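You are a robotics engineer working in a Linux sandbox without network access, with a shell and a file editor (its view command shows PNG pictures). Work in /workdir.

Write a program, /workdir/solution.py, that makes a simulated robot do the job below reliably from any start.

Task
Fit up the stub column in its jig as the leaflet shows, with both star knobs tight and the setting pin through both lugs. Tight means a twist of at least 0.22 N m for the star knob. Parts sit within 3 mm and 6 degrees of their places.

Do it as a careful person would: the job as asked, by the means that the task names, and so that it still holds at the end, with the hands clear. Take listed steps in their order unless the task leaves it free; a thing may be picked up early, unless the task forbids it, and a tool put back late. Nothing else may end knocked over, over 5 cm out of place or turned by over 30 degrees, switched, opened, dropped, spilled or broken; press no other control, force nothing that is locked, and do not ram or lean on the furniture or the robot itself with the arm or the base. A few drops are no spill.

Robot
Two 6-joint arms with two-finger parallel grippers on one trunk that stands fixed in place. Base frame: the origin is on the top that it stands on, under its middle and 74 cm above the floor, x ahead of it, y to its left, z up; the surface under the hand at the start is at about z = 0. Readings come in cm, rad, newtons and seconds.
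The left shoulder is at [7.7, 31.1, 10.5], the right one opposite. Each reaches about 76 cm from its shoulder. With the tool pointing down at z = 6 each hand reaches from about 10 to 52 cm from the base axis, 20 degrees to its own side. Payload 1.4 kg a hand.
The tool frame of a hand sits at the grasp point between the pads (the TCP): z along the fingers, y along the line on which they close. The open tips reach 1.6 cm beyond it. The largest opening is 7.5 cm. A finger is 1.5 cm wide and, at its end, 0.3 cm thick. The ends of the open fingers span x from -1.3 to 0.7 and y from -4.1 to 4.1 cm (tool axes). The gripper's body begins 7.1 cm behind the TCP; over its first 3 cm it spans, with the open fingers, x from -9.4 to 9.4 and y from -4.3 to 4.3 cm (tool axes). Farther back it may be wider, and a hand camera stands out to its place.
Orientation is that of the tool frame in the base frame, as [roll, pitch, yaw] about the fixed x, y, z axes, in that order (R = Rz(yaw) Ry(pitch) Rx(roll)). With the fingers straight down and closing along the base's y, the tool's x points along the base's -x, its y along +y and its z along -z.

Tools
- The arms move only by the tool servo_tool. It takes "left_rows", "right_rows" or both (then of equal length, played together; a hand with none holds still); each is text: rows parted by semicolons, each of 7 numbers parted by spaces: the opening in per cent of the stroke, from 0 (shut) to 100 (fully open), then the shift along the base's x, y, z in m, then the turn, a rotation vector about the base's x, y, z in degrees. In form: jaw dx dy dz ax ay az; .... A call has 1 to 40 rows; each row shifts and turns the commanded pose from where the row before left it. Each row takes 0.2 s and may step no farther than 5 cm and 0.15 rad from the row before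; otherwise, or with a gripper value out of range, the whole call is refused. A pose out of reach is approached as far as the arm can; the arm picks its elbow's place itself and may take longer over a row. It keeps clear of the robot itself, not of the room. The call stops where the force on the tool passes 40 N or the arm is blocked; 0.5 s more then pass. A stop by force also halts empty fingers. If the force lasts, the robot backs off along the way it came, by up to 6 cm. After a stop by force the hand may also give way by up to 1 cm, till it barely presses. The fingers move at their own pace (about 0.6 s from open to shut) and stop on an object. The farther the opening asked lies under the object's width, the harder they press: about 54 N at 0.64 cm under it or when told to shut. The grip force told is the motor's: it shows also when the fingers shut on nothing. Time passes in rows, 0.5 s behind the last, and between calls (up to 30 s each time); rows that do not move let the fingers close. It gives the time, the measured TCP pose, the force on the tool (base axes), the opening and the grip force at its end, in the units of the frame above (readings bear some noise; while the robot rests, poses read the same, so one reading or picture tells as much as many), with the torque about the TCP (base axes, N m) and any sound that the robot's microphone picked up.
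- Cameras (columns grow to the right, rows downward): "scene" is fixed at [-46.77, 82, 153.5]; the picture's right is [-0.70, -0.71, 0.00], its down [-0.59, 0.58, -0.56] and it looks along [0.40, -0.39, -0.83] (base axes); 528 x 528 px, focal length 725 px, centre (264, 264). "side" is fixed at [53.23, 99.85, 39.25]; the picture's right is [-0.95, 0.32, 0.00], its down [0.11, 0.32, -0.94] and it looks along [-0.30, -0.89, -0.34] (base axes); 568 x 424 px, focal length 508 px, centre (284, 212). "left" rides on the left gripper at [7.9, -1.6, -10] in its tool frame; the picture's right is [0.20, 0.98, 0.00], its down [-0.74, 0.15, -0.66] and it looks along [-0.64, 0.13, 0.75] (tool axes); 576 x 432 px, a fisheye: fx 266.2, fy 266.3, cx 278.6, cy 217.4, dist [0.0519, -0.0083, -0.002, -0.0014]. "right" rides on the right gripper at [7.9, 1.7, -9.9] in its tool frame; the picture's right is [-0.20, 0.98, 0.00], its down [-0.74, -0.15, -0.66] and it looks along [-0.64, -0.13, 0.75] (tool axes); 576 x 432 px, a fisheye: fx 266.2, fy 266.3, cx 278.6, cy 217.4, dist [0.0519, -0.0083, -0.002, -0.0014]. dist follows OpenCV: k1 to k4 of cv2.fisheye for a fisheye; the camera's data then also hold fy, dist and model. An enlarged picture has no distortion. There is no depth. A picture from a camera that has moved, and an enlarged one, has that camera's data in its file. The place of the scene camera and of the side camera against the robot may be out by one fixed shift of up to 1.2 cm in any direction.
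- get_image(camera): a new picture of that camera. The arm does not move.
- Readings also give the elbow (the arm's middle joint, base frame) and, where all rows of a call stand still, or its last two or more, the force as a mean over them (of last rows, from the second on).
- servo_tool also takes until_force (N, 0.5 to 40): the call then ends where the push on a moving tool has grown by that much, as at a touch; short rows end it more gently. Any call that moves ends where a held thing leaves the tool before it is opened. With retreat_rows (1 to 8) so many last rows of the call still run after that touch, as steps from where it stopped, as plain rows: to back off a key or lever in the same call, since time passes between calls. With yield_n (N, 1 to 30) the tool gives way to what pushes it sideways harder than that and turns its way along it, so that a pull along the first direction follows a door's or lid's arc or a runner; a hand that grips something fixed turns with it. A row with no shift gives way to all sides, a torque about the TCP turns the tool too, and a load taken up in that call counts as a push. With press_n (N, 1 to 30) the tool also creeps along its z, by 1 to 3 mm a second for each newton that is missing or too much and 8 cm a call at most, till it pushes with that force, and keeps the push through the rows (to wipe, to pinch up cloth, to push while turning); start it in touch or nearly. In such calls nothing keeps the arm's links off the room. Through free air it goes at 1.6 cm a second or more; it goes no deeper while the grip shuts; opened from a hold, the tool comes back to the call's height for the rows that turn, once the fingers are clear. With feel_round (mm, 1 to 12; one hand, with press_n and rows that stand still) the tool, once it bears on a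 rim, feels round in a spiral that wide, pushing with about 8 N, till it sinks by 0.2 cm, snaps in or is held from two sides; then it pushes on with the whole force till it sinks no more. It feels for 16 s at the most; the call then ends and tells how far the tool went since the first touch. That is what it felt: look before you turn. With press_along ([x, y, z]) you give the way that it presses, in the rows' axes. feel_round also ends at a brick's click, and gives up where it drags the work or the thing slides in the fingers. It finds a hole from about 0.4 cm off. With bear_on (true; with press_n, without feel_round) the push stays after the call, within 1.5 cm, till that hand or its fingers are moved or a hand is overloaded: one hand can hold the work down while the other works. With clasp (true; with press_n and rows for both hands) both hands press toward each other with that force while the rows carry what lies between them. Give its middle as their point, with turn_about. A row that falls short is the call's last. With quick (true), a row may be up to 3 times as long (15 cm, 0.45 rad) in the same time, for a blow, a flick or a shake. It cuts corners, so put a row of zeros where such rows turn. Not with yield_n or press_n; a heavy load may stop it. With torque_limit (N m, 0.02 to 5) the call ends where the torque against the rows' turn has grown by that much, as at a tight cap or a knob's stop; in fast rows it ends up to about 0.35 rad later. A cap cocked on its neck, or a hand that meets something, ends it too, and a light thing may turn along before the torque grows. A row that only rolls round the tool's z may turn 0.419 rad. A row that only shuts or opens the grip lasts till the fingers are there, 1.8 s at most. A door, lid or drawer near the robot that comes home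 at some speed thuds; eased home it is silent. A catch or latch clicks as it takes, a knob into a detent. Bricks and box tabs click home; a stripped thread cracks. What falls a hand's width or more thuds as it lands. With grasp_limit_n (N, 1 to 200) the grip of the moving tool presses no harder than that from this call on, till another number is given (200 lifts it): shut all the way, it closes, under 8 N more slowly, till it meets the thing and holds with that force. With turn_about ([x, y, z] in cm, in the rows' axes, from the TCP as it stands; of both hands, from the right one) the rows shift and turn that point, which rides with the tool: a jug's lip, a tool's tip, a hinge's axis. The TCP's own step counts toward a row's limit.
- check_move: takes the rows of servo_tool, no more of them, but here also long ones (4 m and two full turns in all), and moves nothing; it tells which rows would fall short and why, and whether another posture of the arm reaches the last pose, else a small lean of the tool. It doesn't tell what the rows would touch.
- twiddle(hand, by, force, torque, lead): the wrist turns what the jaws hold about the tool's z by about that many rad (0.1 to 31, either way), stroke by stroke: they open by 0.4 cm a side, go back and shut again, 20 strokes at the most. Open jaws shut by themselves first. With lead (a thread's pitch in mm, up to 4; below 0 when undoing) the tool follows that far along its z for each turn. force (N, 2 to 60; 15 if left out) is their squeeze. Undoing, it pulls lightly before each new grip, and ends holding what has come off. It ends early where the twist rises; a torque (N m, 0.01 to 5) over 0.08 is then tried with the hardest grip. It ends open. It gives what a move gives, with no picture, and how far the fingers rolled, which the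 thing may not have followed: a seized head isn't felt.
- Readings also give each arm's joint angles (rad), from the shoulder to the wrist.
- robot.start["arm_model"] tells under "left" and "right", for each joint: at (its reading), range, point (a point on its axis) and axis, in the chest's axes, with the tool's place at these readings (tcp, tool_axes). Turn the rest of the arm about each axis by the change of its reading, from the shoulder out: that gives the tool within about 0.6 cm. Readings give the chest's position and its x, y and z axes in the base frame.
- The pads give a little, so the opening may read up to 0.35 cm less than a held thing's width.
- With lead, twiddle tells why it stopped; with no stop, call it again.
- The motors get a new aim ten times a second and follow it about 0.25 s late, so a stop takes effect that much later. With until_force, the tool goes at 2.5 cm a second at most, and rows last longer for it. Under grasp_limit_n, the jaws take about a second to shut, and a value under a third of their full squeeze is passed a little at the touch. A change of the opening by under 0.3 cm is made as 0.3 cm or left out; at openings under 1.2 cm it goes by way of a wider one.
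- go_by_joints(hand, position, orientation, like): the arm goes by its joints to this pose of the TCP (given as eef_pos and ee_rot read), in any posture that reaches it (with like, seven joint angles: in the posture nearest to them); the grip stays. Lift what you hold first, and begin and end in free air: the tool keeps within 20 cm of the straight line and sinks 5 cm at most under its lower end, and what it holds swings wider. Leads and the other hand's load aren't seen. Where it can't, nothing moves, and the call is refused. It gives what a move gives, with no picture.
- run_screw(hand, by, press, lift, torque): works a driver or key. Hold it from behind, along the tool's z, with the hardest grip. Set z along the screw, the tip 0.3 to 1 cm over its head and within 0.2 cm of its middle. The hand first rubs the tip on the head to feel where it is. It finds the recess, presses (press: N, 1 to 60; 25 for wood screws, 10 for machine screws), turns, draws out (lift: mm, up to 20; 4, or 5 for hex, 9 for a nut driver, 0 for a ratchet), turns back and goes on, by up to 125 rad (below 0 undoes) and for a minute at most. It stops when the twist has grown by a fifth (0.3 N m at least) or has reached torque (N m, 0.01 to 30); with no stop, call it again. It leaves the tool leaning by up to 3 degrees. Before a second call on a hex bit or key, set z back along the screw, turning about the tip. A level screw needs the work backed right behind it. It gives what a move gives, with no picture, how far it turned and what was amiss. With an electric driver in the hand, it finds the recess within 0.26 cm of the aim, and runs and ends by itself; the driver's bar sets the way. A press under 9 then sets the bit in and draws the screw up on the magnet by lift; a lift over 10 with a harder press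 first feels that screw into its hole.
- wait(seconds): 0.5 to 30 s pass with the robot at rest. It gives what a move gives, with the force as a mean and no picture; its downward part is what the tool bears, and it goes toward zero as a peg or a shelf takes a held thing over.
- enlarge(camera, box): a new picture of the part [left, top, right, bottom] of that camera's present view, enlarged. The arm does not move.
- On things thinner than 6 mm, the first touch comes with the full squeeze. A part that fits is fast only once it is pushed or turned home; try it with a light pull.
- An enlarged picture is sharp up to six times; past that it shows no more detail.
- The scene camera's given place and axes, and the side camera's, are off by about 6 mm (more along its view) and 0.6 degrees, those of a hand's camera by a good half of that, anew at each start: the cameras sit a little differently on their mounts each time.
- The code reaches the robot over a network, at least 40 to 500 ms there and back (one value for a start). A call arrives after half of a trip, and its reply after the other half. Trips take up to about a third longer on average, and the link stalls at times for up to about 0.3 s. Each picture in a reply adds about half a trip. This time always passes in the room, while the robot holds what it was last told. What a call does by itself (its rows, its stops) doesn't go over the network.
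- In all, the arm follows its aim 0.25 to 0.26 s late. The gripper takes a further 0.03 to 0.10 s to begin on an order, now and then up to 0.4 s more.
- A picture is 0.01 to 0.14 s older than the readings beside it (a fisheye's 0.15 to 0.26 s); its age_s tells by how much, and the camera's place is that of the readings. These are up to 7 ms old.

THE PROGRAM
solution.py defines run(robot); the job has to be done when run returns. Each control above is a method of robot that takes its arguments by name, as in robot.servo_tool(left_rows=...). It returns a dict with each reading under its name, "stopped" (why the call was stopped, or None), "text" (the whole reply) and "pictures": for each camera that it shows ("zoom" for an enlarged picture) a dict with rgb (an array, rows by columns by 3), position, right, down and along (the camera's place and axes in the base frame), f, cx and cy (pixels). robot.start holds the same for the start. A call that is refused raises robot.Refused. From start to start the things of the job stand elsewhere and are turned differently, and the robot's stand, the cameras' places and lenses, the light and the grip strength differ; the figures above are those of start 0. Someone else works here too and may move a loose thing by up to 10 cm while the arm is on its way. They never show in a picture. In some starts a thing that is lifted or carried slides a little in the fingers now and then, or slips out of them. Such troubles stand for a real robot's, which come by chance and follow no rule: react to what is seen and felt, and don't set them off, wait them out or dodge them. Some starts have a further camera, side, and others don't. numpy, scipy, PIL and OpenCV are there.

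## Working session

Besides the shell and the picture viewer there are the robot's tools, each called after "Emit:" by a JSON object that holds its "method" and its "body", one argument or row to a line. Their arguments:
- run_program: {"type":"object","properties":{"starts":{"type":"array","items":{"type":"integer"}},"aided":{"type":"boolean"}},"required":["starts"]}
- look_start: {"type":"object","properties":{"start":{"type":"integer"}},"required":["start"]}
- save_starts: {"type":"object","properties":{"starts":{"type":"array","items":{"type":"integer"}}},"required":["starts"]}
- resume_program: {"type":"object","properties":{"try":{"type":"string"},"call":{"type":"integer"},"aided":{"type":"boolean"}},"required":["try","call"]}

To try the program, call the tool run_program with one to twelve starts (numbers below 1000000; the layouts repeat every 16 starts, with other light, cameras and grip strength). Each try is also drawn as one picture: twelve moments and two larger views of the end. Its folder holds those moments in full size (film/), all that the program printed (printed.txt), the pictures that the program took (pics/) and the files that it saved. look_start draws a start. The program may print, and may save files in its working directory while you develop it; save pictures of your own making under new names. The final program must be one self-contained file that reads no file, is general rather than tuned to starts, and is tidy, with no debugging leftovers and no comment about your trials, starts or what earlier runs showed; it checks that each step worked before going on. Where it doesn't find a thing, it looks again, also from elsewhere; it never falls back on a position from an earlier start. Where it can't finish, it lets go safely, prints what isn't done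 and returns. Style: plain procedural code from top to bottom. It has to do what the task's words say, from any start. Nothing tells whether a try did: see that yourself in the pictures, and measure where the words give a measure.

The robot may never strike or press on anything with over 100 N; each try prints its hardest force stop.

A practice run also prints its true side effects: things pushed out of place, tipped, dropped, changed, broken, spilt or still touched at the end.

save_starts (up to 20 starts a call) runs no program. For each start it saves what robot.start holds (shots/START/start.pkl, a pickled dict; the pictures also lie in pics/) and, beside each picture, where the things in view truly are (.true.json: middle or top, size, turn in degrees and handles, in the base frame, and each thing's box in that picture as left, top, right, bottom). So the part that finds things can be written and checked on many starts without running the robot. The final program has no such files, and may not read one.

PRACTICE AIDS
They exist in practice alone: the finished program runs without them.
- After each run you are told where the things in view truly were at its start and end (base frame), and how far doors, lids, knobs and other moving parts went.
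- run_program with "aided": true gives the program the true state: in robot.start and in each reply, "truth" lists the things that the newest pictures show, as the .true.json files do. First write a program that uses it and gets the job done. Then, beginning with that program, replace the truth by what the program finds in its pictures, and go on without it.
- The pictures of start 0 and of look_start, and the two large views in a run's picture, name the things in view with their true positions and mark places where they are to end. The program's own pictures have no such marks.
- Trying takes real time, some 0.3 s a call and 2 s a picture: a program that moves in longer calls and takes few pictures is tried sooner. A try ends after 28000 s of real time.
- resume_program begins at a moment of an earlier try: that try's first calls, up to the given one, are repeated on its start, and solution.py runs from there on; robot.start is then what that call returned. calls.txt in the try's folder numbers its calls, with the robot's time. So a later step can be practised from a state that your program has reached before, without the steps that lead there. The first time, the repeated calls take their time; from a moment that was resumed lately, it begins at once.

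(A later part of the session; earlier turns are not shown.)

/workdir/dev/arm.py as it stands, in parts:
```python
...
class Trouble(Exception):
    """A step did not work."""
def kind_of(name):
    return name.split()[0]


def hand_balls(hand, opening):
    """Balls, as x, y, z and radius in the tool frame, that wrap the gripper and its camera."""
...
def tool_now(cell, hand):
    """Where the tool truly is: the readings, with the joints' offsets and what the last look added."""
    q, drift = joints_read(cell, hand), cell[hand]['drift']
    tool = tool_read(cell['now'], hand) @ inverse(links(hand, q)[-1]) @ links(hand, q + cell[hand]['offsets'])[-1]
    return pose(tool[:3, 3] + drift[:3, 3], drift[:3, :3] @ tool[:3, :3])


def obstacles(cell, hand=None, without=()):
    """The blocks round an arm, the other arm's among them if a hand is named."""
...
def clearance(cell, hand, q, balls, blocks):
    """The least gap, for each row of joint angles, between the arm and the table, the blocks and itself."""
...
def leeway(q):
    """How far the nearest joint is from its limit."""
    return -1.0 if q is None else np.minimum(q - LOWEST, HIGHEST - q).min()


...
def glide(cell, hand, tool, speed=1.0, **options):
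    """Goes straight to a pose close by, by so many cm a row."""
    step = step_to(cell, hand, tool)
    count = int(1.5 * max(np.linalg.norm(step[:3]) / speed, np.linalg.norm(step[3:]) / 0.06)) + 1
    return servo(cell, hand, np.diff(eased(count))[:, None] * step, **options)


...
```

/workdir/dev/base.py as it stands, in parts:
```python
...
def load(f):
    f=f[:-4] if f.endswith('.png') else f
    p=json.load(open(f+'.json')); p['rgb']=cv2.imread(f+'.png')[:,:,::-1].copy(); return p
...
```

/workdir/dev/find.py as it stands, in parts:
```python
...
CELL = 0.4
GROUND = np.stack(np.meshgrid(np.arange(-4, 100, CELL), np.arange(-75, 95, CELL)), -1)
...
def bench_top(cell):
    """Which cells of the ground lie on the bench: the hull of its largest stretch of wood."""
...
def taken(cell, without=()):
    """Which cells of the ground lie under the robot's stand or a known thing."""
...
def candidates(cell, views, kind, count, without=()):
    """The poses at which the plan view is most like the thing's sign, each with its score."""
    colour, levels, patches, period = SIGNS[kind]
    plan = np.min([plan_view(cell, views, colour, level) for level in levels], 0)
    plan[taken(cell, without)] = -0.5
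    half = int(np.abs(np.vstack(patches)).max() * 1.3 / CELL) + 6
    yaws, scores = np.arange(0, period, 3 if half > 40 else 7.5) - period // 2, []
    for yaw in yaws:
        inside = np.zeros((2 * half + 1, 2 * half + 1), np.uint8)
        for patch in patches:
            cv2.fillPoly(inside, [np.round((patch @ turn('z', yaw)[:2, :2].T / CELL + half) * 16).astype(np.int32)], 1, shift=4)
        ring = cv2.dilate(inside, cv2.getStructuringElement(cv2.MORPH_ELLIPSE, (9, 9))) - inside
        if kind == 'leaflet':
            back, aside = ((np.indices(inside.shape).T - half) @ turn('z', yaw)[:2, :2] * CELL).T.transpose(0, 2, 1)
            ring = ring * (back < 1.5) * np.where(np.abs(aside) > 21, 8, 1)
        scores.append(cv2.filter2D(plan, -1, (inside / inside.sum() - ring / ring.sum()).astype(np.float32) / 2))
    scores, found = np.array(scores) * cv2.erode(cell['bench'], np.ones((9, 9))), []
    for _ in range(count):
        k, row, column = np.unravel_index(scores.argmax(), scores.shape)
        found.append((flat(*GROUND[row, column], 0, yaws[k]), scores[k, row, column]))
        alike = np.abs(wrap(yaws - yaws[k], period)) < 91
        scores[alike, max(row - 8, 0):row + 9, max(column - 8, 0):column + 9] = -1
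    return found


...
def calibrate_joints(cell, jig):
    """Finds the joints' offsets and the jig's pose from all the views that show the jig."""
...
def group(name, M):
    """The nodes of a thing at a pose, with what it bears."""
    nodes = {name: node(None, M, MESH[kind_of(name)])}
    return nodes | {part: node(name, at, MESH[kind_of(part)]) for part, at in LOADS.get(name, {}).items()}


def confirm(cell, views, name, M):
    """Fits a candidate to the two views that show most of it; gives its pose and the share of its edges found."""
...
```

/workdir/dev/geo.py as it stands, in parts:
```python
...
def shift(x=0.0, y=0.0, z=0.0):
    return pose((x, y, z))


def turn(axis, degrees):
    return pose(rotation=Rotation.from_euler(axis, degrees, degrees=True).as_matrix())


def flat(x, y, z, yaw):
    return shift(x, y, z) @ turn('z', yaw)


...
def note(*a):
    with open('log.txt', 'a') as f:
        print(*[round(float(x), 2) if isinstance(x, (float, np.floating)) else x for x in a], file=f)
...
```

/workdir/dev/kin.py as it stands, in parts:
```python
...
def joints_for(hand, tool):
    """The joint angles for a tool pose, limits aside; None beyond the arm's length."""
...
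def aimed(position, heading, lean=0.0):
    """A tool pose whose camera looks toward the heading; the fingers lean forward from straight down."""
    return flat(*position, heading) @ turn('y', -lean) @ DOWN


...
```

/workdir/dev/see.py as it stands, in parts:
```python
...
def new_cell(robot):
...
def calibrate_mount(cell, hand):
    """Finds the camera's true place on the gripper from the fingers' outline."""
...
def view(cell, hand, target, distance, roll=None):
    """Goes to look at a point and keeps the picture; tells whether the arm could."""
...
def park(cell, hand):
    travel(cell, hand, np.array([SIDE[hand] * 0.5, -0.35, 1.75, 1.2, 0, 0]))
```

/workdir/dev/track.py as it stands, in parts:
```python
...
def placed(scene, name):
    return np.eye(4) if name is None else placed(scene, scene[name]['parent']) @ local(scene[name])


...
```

View /tmp/m1.png

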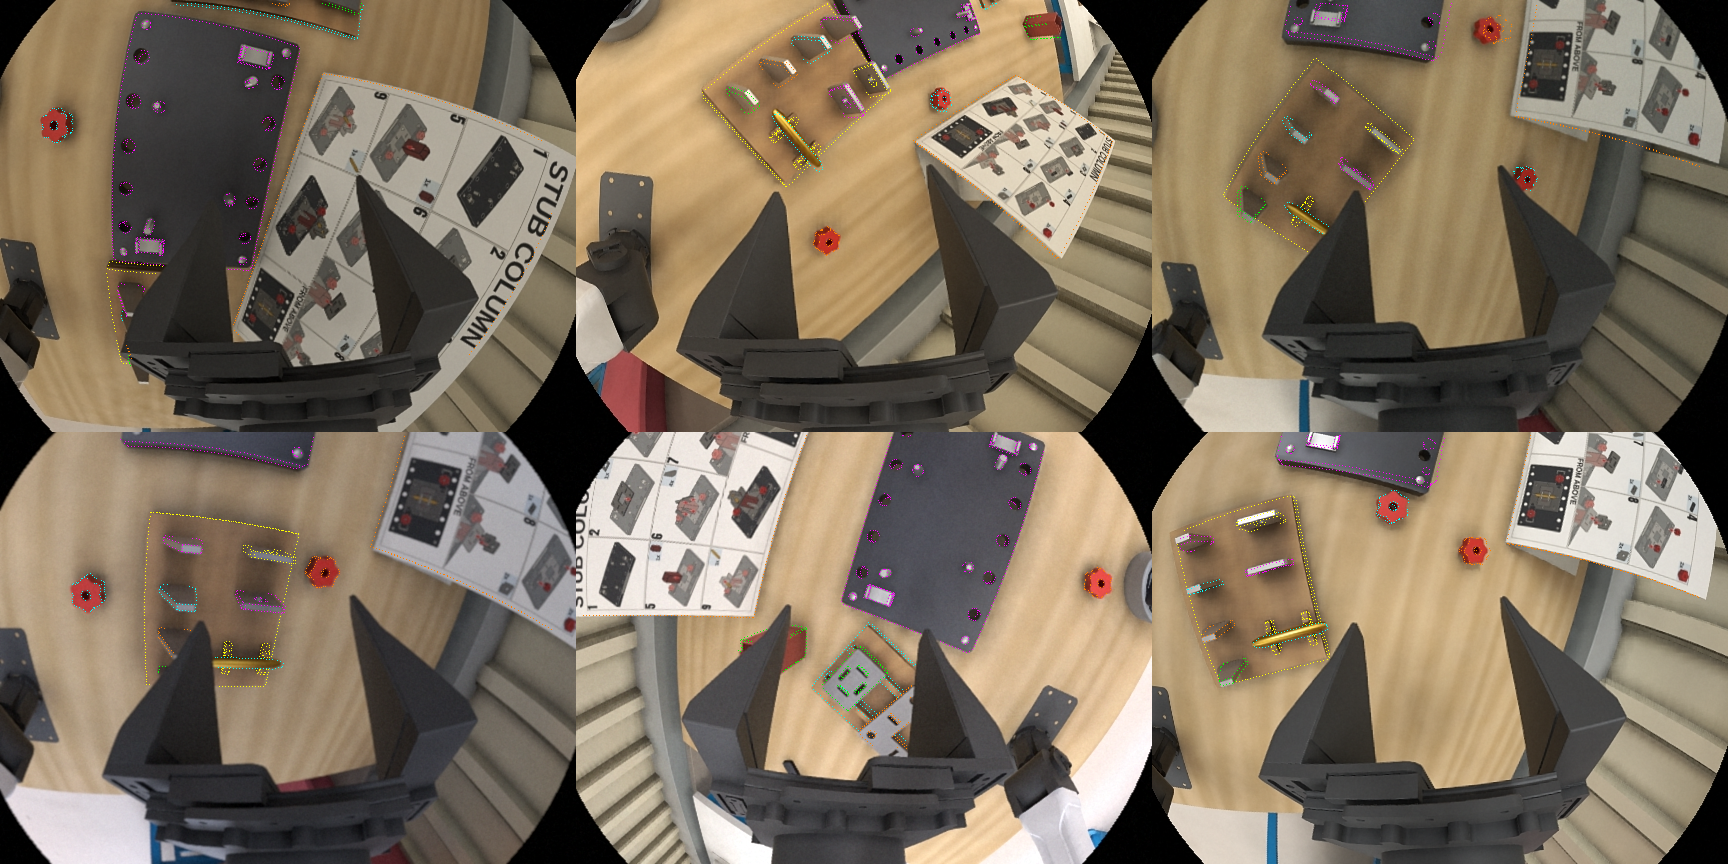

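```bash
cd /workdir/dev; python3 - <<'E'
s=open('find.py').read()
s=s.replace("cv2.erode(cell['bench'], np.ones((9, 9)))","cv2.erode(cell['bench'], np.ones((9, 9)), borderValue=0)")
s+='''

def locate(cell, name, views):
    """Enters a thing among the known ones if the views show it; tells whether they do."""
    found = []
    for M, score in candidates(cell, views, kind_of(name), 3):
        if score > 0.35:
            M, edges = confirm(cell, views, name, M)
            found += [(score * edges, M)] if edges > 0.4 else []
    note('locate', name, [(round(float(s), 2), M[:2, 3]) for s, M in found])
    if found:
        cell['things'].update(group(name, max(found, key=lambda entry: entry[0])[1]))
    return bool(found)


def survey(cell):
    """Calibrates both arms on the jig and finds every thing on the bench."""
    for hand in SIDE:
        glide(cell, hand, shift(-2, 0, 5) @ tool_now(cell, hand) @ turn('y', -12), 2)
        park(cell, hand)
    for spots in ([(32, 14), (32, -4)], [(40, 30), (40, -25)], [(22, 0), (22, 10)]):
        for hand, spot in zip(SIDE, spots):
            view(cell, hand, (*spot, 0), 36)
            calibrate_mount(cell, hand)
            park(cell, hand)
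        cell['bench'] = bench_top(cell)
        jig, score = candidates(cell, cell['views'], 'jig', 1)[0]
        if score > 0.55:
            break
    else:
        raise Trouble('the jig was not found')
    for hand, spots in zip(SIDE, ([(24, 48), (46, 52), (62, 40)], [(24, -14), (46, -22), (34, -42)])):
        for roll, distance in ((1.4, 30), (0.0, 26), (-1.2, 30), (0.0, 38)):
            view(cell, hand, jig[:3, 3] + (0, 4 * SIDE[hand], 2), distance, roll * SIDE[hand])
        for spot in spots:
            view(cell, hand, (*spot, 0), 36)
        calibrate_mount(cell, hand)
        park(cell, hand)
    jig, counts = calibrate_joints(cell, jig)
    if min(counts.values()) < 2:
        raise Trouble('the arms could not be calibrated on the jig')
    cell['things'].update(group('jig', jig))
    missing = ['rest', 'holder', 'leaflet', 'post', 'strap 1', 'strap 2', 'knob 1', 'knob 2']
    for spots in ([], [(30, 70), (50, 0)], [(12, 50), (12, -8)], [(50, 25), (58, -35)], [(15, 18), (15, -50)], [(60, 65), (35, 5)]):
        for hand, spot in zip(SIDE, spots):
            view(cell, hand, (*spot, 0), 33)
            park(cell, hand)
        cell['bench'] = bench_top(cell)
        missing = [name for name in missing if not locate(cell, name, cell['views'])]
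        if not missing:
            cell['unseen'] = []
            return
    raise Trouble('not found: ' + ', '.join(missing))
'''
open('find.py','w').write(s)
E
cat > plan.py <<'E'
from find import *

# ---------------------------------------------------------------- choosing hands and grips

def grip(x, y, z, heading, lean, width, spare, cost):
    """A way to hold a thing: the middle of the fingers' ends in the thing's frame, and the hand's slant."""
    return {'tool': aimed((x, y, z), heading, lean) @ shift(z=-1.6), 'lean': lean, 'width': width,
            'opening': min(width + 2 * spare, STROKE), 'cost': cost}


def sine(degrees):
    return np.sin(np.radians(degrees))


GRIPS = {
    'sole': [grip(-0.3 + 0.5 * sine(a), side * 4.525, 0.05 + 0.4 * sine(a), 0, a, 3.95, 0.8, a / 8) for a in (0, 10, 20, 30) for side in BOTH],
    'head': [grip(-0.4 + 1.2 * sine(a), 0, -0.45 + 0.4 * sine(a), 0, a, 5.6, 0.7, a / 30) for a in (0, 12, 24, 36, 45)],
    'strap': [grip(-0.4 + sine(a), 0, 0.15 + 0.4 * sine(a), 0, a, 2.4, 0.7, a / 30) for a in (0, 12, 24, 34, 42)]
    + [grip(0, -0.4 + sine(a), 0.15 + 0.4 * sine(a), 90, a, 7.0, 0.3, 5 + a / 30) for a in (20, 34, 42)],
    'knob': [grip(0.9 * sine(a), 0, 0.5, 0, a, 3.4, 0.9, a / 30) for a in (0, 12, 24, 36, 44)],
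    'post': [grip(x, 0, z, 0, a, 5.0, 1.0, abs(a - 15) / 30) for x, z, a in
             ((-0.6, 6.8, 0), (0, 6.8, 15), (0.6, 6.8, 30), (1.1, 6.8, 45), (1.3, 7.0, 60), (0.2, 7.6, 76), (-0.8, 7.8, 80))],
    'gusset': [grip(-0.85, 0, 2.7, 180, a, 0.6, 0.6, abs(a - 45) / 15) for a in (38, 45, 54)]
    + [grip(-0.6, 0, 3.2, 0, a, 0.6, 0.6, 1 - a / 15) for a in (0, -10)],
    'lug': [grip(-0.5 + 1.8 * sine(a), 0, 1.6 + 0.6 * sine(a), 0, a, 0.6, 0.5, a / 45) for a in (0, 15, 30, 45, 58)],
    'pin': [grip(-0.65, 0, -0.55, 0, a, 1.2, 0.5, abs(a - 45) / 20) for a in (32, 45, 56)] + [grip(-0.5, 0, -0.6, 180, 0, 1.2, 0.5, 1.5)]}
GRIPS['post'] += [dict(g, tool=turn('z', 90) @ g['tool']) for g in GRIPS['post']]

# The turns that leave a thing looking the same.
ALIKE = {kind: [turn('z', a) for a in range(0, 360, step)] for kind, step in
         {'sole': 90, 'head': 180, 'strap': 180, 'knob': 60, 'post': 180, 'gusset': 360, 'lug': 180}.items()}
ALIKE['pin'] = [turn('xz', (roll, a)) for a in (0, 180) for roll in (0, -15, 15, -30, 30, -45, 45, -60, 60)]
LIFT = {'sole': 3.5, 'head': 3, 'strap': 3.5, 'knob': 3.5, 'post': 4.5, 'gusset': 4.5, 'lug': 3.5, 'pin': 3}
PIN_SHORT = 1.9


def station(parent, at, **marks):
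    return {'parent': parent, 'at': at, **marks}


def where(cell, place):
    return placed(cell['things'], place['parent']) @ place['at']


def stances(kind, place, M):
    """The poses that a thing at M passes through at a station: the lowest first, the one to travel to last."""
    if place.get('threaded'):
        return [M @ shift(-PIN_SHORT), shift(z=1) @ M @ shift(-8)]
    return [M, shift(z=LIFT[kind]) @ M]


def ways_at(cell, name, place, hands=SIDE, grips=None):
    """For each hand and grip that can serve a station: the cost, and the best of the thing's like poses there."""
    kind, ways = kind_of(name), {}
    for hand in hands:
        blocks = obstacles(cell, without=[name])
        for k, g in enumerate(grips or GRIPS[kind]):
            tries = []
            for alike in ALIKE[kind]:
                tools = [M @ g['tool'] for M in stances(kind, place, where(cell, place) @ alike)]
                q = [joints_for(hand, tool) for tool in tools]
                room, askew = min(leeway(angles) for angles in q), abs(tools[0][2, 1])
                if room > 0.04 and (askew < 0.1 or place.get('threaded')) and not (place.get('screwed') and g['lean']):
                    cost = g['cost'] / 2 + 0.12 / room + 0.2 / q[0][2] ** 2 + 0.4 * abs(q[0][4]) + 0.2 * abs(q[0][5]) + askew
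                    tries.append((cost, q, tools, alike))
            for cost, q, tools, alike in sorted(tries, key=lambda entry: entry[0])[:4]:
                q = np.linspace(*q, 8)[1:] if place.get('threaded') else np.linspace(*q, 12)[[1, 6, 11]]
                gap = clearance(cell, hand, q, hand_balls(hand, g['opening']), blocks).min()
                if gap > 0.1 and cost + 0.3 / gap < ways.get((hand, k), (np.inf,))[0]:
                    ways[hand, k] = cost + 0.3 / gap, alike
    return ways


def cheapest(here, there):
    """The cost of the best single carry between two stations, and its hand and grip."""
    return min(((here[key][0] + there[key][0], key) for key in here if key in there), default=(np.inf, None))


def free_spots(cell, name, goal):
    """Stations on the bare bench, the handiest first."""
    room = cv2.distanceTransform((cell['bench'] * ~taken(cell, [name])).astype(np.uint8), cv2.DIST_L2, 5) * CELL
    spots = GROUND[::9, ::9][room[::9, ::9] > 4.5]
    reach = np.linalg.norm(spots[:, None] - [(6, 30), (6, -30)], axis=2)
    spots = spots[(reach.min(1) > 18) & (reach.min(1) < 44)]
    ends = [where(cell, place)[:2, 3] for place in (cell['things'][name], goal)]
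    spots = sorted(spots, key=lambda spot: 0.3 * np.linalg.norm(spot - ends[0]) + np.linalg.norm(spot - ends[1]))
    period = 360 // len(ALIKE[kind_of(name)])
    return [station(None, flat(*spot, 0, yaw)) for spot in spots[:60:2] for yaw in range(0, period, 45)]


def choose(cell, name, goal, stops=None):
    """The first carry of the best way to the goal: its cost, hand, grip, pose at the start, station and pose there."""
    here, there = ways_at(cell, name, cell['things'][name]), ways_at(cell, name, goal)
    best, key = cheapest(here, there)
    place, ways = goal, there
    if best > 7 and here and there:
        for count, stop in enumerate(free_spots(cell, name, goal) if stops is None else stops):
            via = ways_at(cell, name, stop)
            (first, first_key), (second, _) = cheapest(here, via), cheapest(via, there)
            if first + second < best and second < cheapest(here, there)[0] - 1:
                best, key, place, ways = first + second, first_key, stop, via
            if best < 8 + count / 4:
                break
    if key is None:
        return {'cost': np.inf}
    return {'cost': best, 'hand': key[0], 'grip': GRIPS[kind_of(name)][key[1]], 'from': here[key][1], 'place': place, 'to': ways[key][1]}


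GOALS = {'sole': [station('jig', shift(z=2))],
         'strap': [station('jig', flat(a * 4.5, a * 9, 2.6, 90)) for a in BOTH],
         'knob': [station('jig', shift(a * 4.5, a * 9, 3.6), screwed=True) for a in BOTH],
         'post': [station('sole', turn('z', 90))],
         'gusset': [station('sole', turn('z', a) @ shift(4.5, 0, 0.6)) for a in range(0, 360, 90)],
         'head': [station('post', shift(z=10))],
         'lug': [station('head', shift(0, a * 1.6, 0.6)) for a in BOTH],
         'pin': [station('head', flat(0, 0, 3.2, 90), threaded=True)]}
E
cat > t4.py <<'E'
from plan import *
import json,glob,sys
JP={0:(32.5,14.6),1:(32.8,-1.5),2:(31.6,23.4),3:(33.8,24),4:(26.2,5.5),5:(32.1,16.1),6:(30.4,4.2),7:(31.4,4.8),8:(31.6,15),9:(31.6,15.6),10:(33.6,5),11:(34.8,26),12:(31,-5.8),13:(39.8,15.6),14:(33.6,14.8),15:(31.8,14.4)}
def layout(i):
    class R: start=pickle.load(open(f'/workdir/shots/{i}/start.pkl','rb'))
    cell=new_cell(R); cell['unseen']=[]; cell['bench']=((GROUND[...,0]>0)&(GROUND[...,0]<70)&(abs(GROUND[...,1])<55)).astype(np.uint8)
    th={}
    for f in glob.glob(f'/workdir/shots/{i}/pics/*.true.json'):
        for t in json.load(open(f))['things']: th[(t['name'],tuple(t['centre']))]=t
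    L=lambda n:[flat(*t['centre'][:2],0,t['yaw']) for t in th.values() if t['name']==n]
    T=cell['things']; J=flat(*JP[i],0,-45 if i==13 else 0); T.update(group('jig',J))
    T.update(group('rest',L('plate rest')[0]))
    T.update(group('holder',L('setting pin')[0]@turn('z',90)@shift(-4.25,5.5)))
    T.update(group('leaflet',flat(43,-13,0,-6) if i==12 else J@shift(22,0)))
    T.update(group('post',L('square post')[0]))
    for k in(0,1): T.update(group(f'strap {k+1}',L('clamp strap')[k])); T.update(group(f'knob {k+1}',L('star knob')[k]))
    return cell
if __name__=='__main__':
  for i in (map(int,sys.argv[1:]) if sys.argv[1:] else range(16)):
    cell=layout(i); T=cell['things']; out=[]; t0=time.time()
    for kind,goals in GOALS.items():
        names=[n for n in T if kind_of(n)==kind]; goals=list(goals)
        while goals:
            plans=[min(((choose(cell,n,g,[] if kind in('gusset','lug','pin') else None),n) for n in names),key=lambda e:e[0]['cost']) for g in goals]
            k=int(np.argmax([p['cost'] for p,n in plans])); goal=goals.pop(k); p,n=plans[k]
            if kind=='gusset' and p['cost']>7: p,n=min(((choose(cell,n,goal,goals),n) for n in names),key=lambda e:e[0]['cost'])
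            names.remove(n); s=''
            for leg in range(3):
                if p['cost']==np.inf: s+='FAIL'; break
                s+=f"{p['hand'][0]}{p['grip']['lean']}({p['cost']:.0f})"
                if p['place'] is goal: break
                T[n].update(p['place']); s+='>'; p=choose(cell,n,goal,goals if kind=='gusset' else None)
            T[n].update(parent=goal['parent'],at=goal['at']); out.append(kind[:2]+':'+s)
    print(i,' '.join(out),f'{time.time()-t0:.0f}s',flush=True)
E
(python3 t4.py 0 1 2 3 4 5 6 7 > /tmp/a.txt 2>&1 &  python3 t4.py 8 9 10 11 12 13 14 15 > /tmp/b.txt 2>&1; wait); cat /tmp/a.txt /tmp/b.txt
```

```text
0 so:l0(2) st:l24(4) st:l24(3) kn:r0(3)>l0(2) kn:r24(6)>r0(3) po:l15(1) gu:l0(4) gu:l0(4) gu:l45(3) gu:r45(2) he:l12(3) lu:r45(3) lu:r45(3) pi:r32(4) 3s
1 so:l0(2) st:r0(2) st:l0(2) kn:r0(4)>l0(2) kn:r0(2) po:l45(2) gu:FAIL gu:r45(5)>l45(2) gu:FAIL gu:FAIL he:l24(3) lu:r30(2) lu:r30(2) pi:r32(3) 3s
2 so:l0(2) st:l0(2) st:l42(12)>l0(2) kn:l0(2) kn:r36(6)>l0(2) po:l15(2) gu:l45(6)>l0(3) gu:r45(3) gu:l45(3) gu:l45(2) he:l12(3) lu:r58(4) lu:FAIL pi:l32(3) 5s
3 so:l0(2) st:l0(2) st:l12(2) kn:l0(2) kn:l24(5)>l0(2) po:l45(2) gu:l0(7)>l45(4) gu:l0(3) gu:l0(4) gu:r45(2) he:l12(4) lu:r58(4) lu:r58(4) pi:r32(4) 3s
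4 so:l0(2) st:l0(2) st:l0(3) kn:l0(2) kn:r0(2) po:l15(1) gu:r45(5)>l0(4) gu:r45(4)>l45(3) gu:r45(2) gu:r45(2) he:l12(3) lu:r30(2) lu:r30(2) pi:r32(3) 3s
5 so:l0(2) st:l0(2) st:l24(3) kn:l0(3) kn:r0(4) po:l15(1) gu:r45(5)>l0(4) gu:l45(2) gu:l45(2) gu:r45(2) he:l12(3) lu:r45(2) lu:r45(3) pi:r32(3) 3s
6 so:l0(2) st:r12(2) st:l0(2) kn:l12(5)>l0(2) kn:r0(2) po:l15(1) gu:FAIL gu:FAIL gu:FAIL gu:FAIL he:l12(3) lu:r30(2) lu:FAIL pi:r32(3) 2s
7 so:l0(2) st:l0(2) st:FAIL kn:l0(2) kn:l0(3) po:l30(2) gu:r45(10)>l0(7) gu:FAIL gu:FAIL gu:FAIL he:l12(3) lu:r30(2) lu:r30(2) pi:r32(3) 2s
8 so:l0(2) st:l0(2) st:l12(2) kn:l0(4) kn:r12(6)>r0(3) po:l15(1) gu:l45(6)>l0(4) gu:l45(2) gu:l45(2) gu:r45(2) he:l12(3) lu:r45(3) lu:r45(3) pi:l45(4) 3s
9 so:l0(2) st:l0(2) st:l0(2) kn:l0(2) kn:r0(4) po:l30(1) gu:l45(6)>l0(4) gu:l45(2) gu:l45(2) gu:r45(2) he:l12(3) lu:r45(3) lu:r45(3) pi:l45(4) 4s
10 so:l0(2) st:l12(2) st:l0(3) kn:r0(4)>l0(2) kn:r0(4) po:l15(2) gu:FAIL gu:r45(4)>l45(2) gu:r45(2) gu:r45(2) he:l24(3) lu:r45(2) lu:r30(2) pi:r32(3) 2s
11 so:l0(2) st:l0(2) st:l0(2) kn:l0(2) kn:r12(4)>l0(2) po:l45(5) gu:l0(8)>l45(5) gu:l0(3) gu:r45(5)>l0(4) gu:r45(2) he:l0(4) lu:FAIL lu:r58(4) pi:r32(4) 3s
12 so:l0(2) st:l24(3) st:r24(3) kn:l0(2) kn:r0(2) po:l30(2) gu:FAIL gu:FAIL gu:FAIL gu:FAIL he:l24(3) lu:r30(2) lu:r30(2) pi:r32(3) 2s
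13 so:l0(3) st:l12(3) st:FAIL kn:l24(6)>l0(3) kn:r0(3)>l0(2) po:FAIL gu:FAIL gu:l45(7)>l0(4) gu:l45(2) gu:FAIL he:l36(4) lu:r45(3) lu:r45(3) pi:l32(3) 3s
14 so:l0(2) st:l0(2) st:l0(2) kn:l0(3) kn:r24(4)>l0(2) po:l30(2) gu:r45(5)>l0(4) gu:l45(3) gu:r45(2) gu:r45(2) he:l12(3) lu:r45(2) lu:r45(2) pi:r32(3) 3s
15 so:l0(2) st:l0(2) st:l12(2) kn:l0(2) kn:r0(2) po:l45(2) gu:l45(6)>l0(4) gu:l45(2) gu:r45(2) gu:l45(2) he:l12(3) lu:r45(3) lu:r45(3) pi:l45(3) 3s
```

```bash
cd /workdir; wc -l dev/*.py; ls; ls runs | tail -20
```

```text
  223 dev/arm.py
   55 dev/base.py
   21 dev/c_fit.py
   31 dev/c_model.py
    8 dev/dbg.py
  210 dev/find.py
  197 dev/geo.py
   65 dev/kin.py
   11 dev/m.py
   52 dev/m_fing.py
   71 dev/m_fing2.py
   30 dev/m_hold.py
   29 dev/m_jig.py
   42 dev/m_more.py
   18 dev/m_rest.py
   19 dev/m_sole.py
   87 dev/meas.py
  106 dev/parts.py
  116 dev/plan.py
   83 dev/see.py
   17 dev/t1.py
   20 dev/t2.py
   15 dev/t3.py
   34 dev/t4.py
  205 dev/track.py
 1765 total
dev
pics
runs
shots
solution.py
start0
002_start8
003_start8
004_start8
005_start8
006_start13
007_start10
007_start6
007_start7
007_start8
008_start18
008_start19
008_start21
008_start26
008_start28
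008_start29
```

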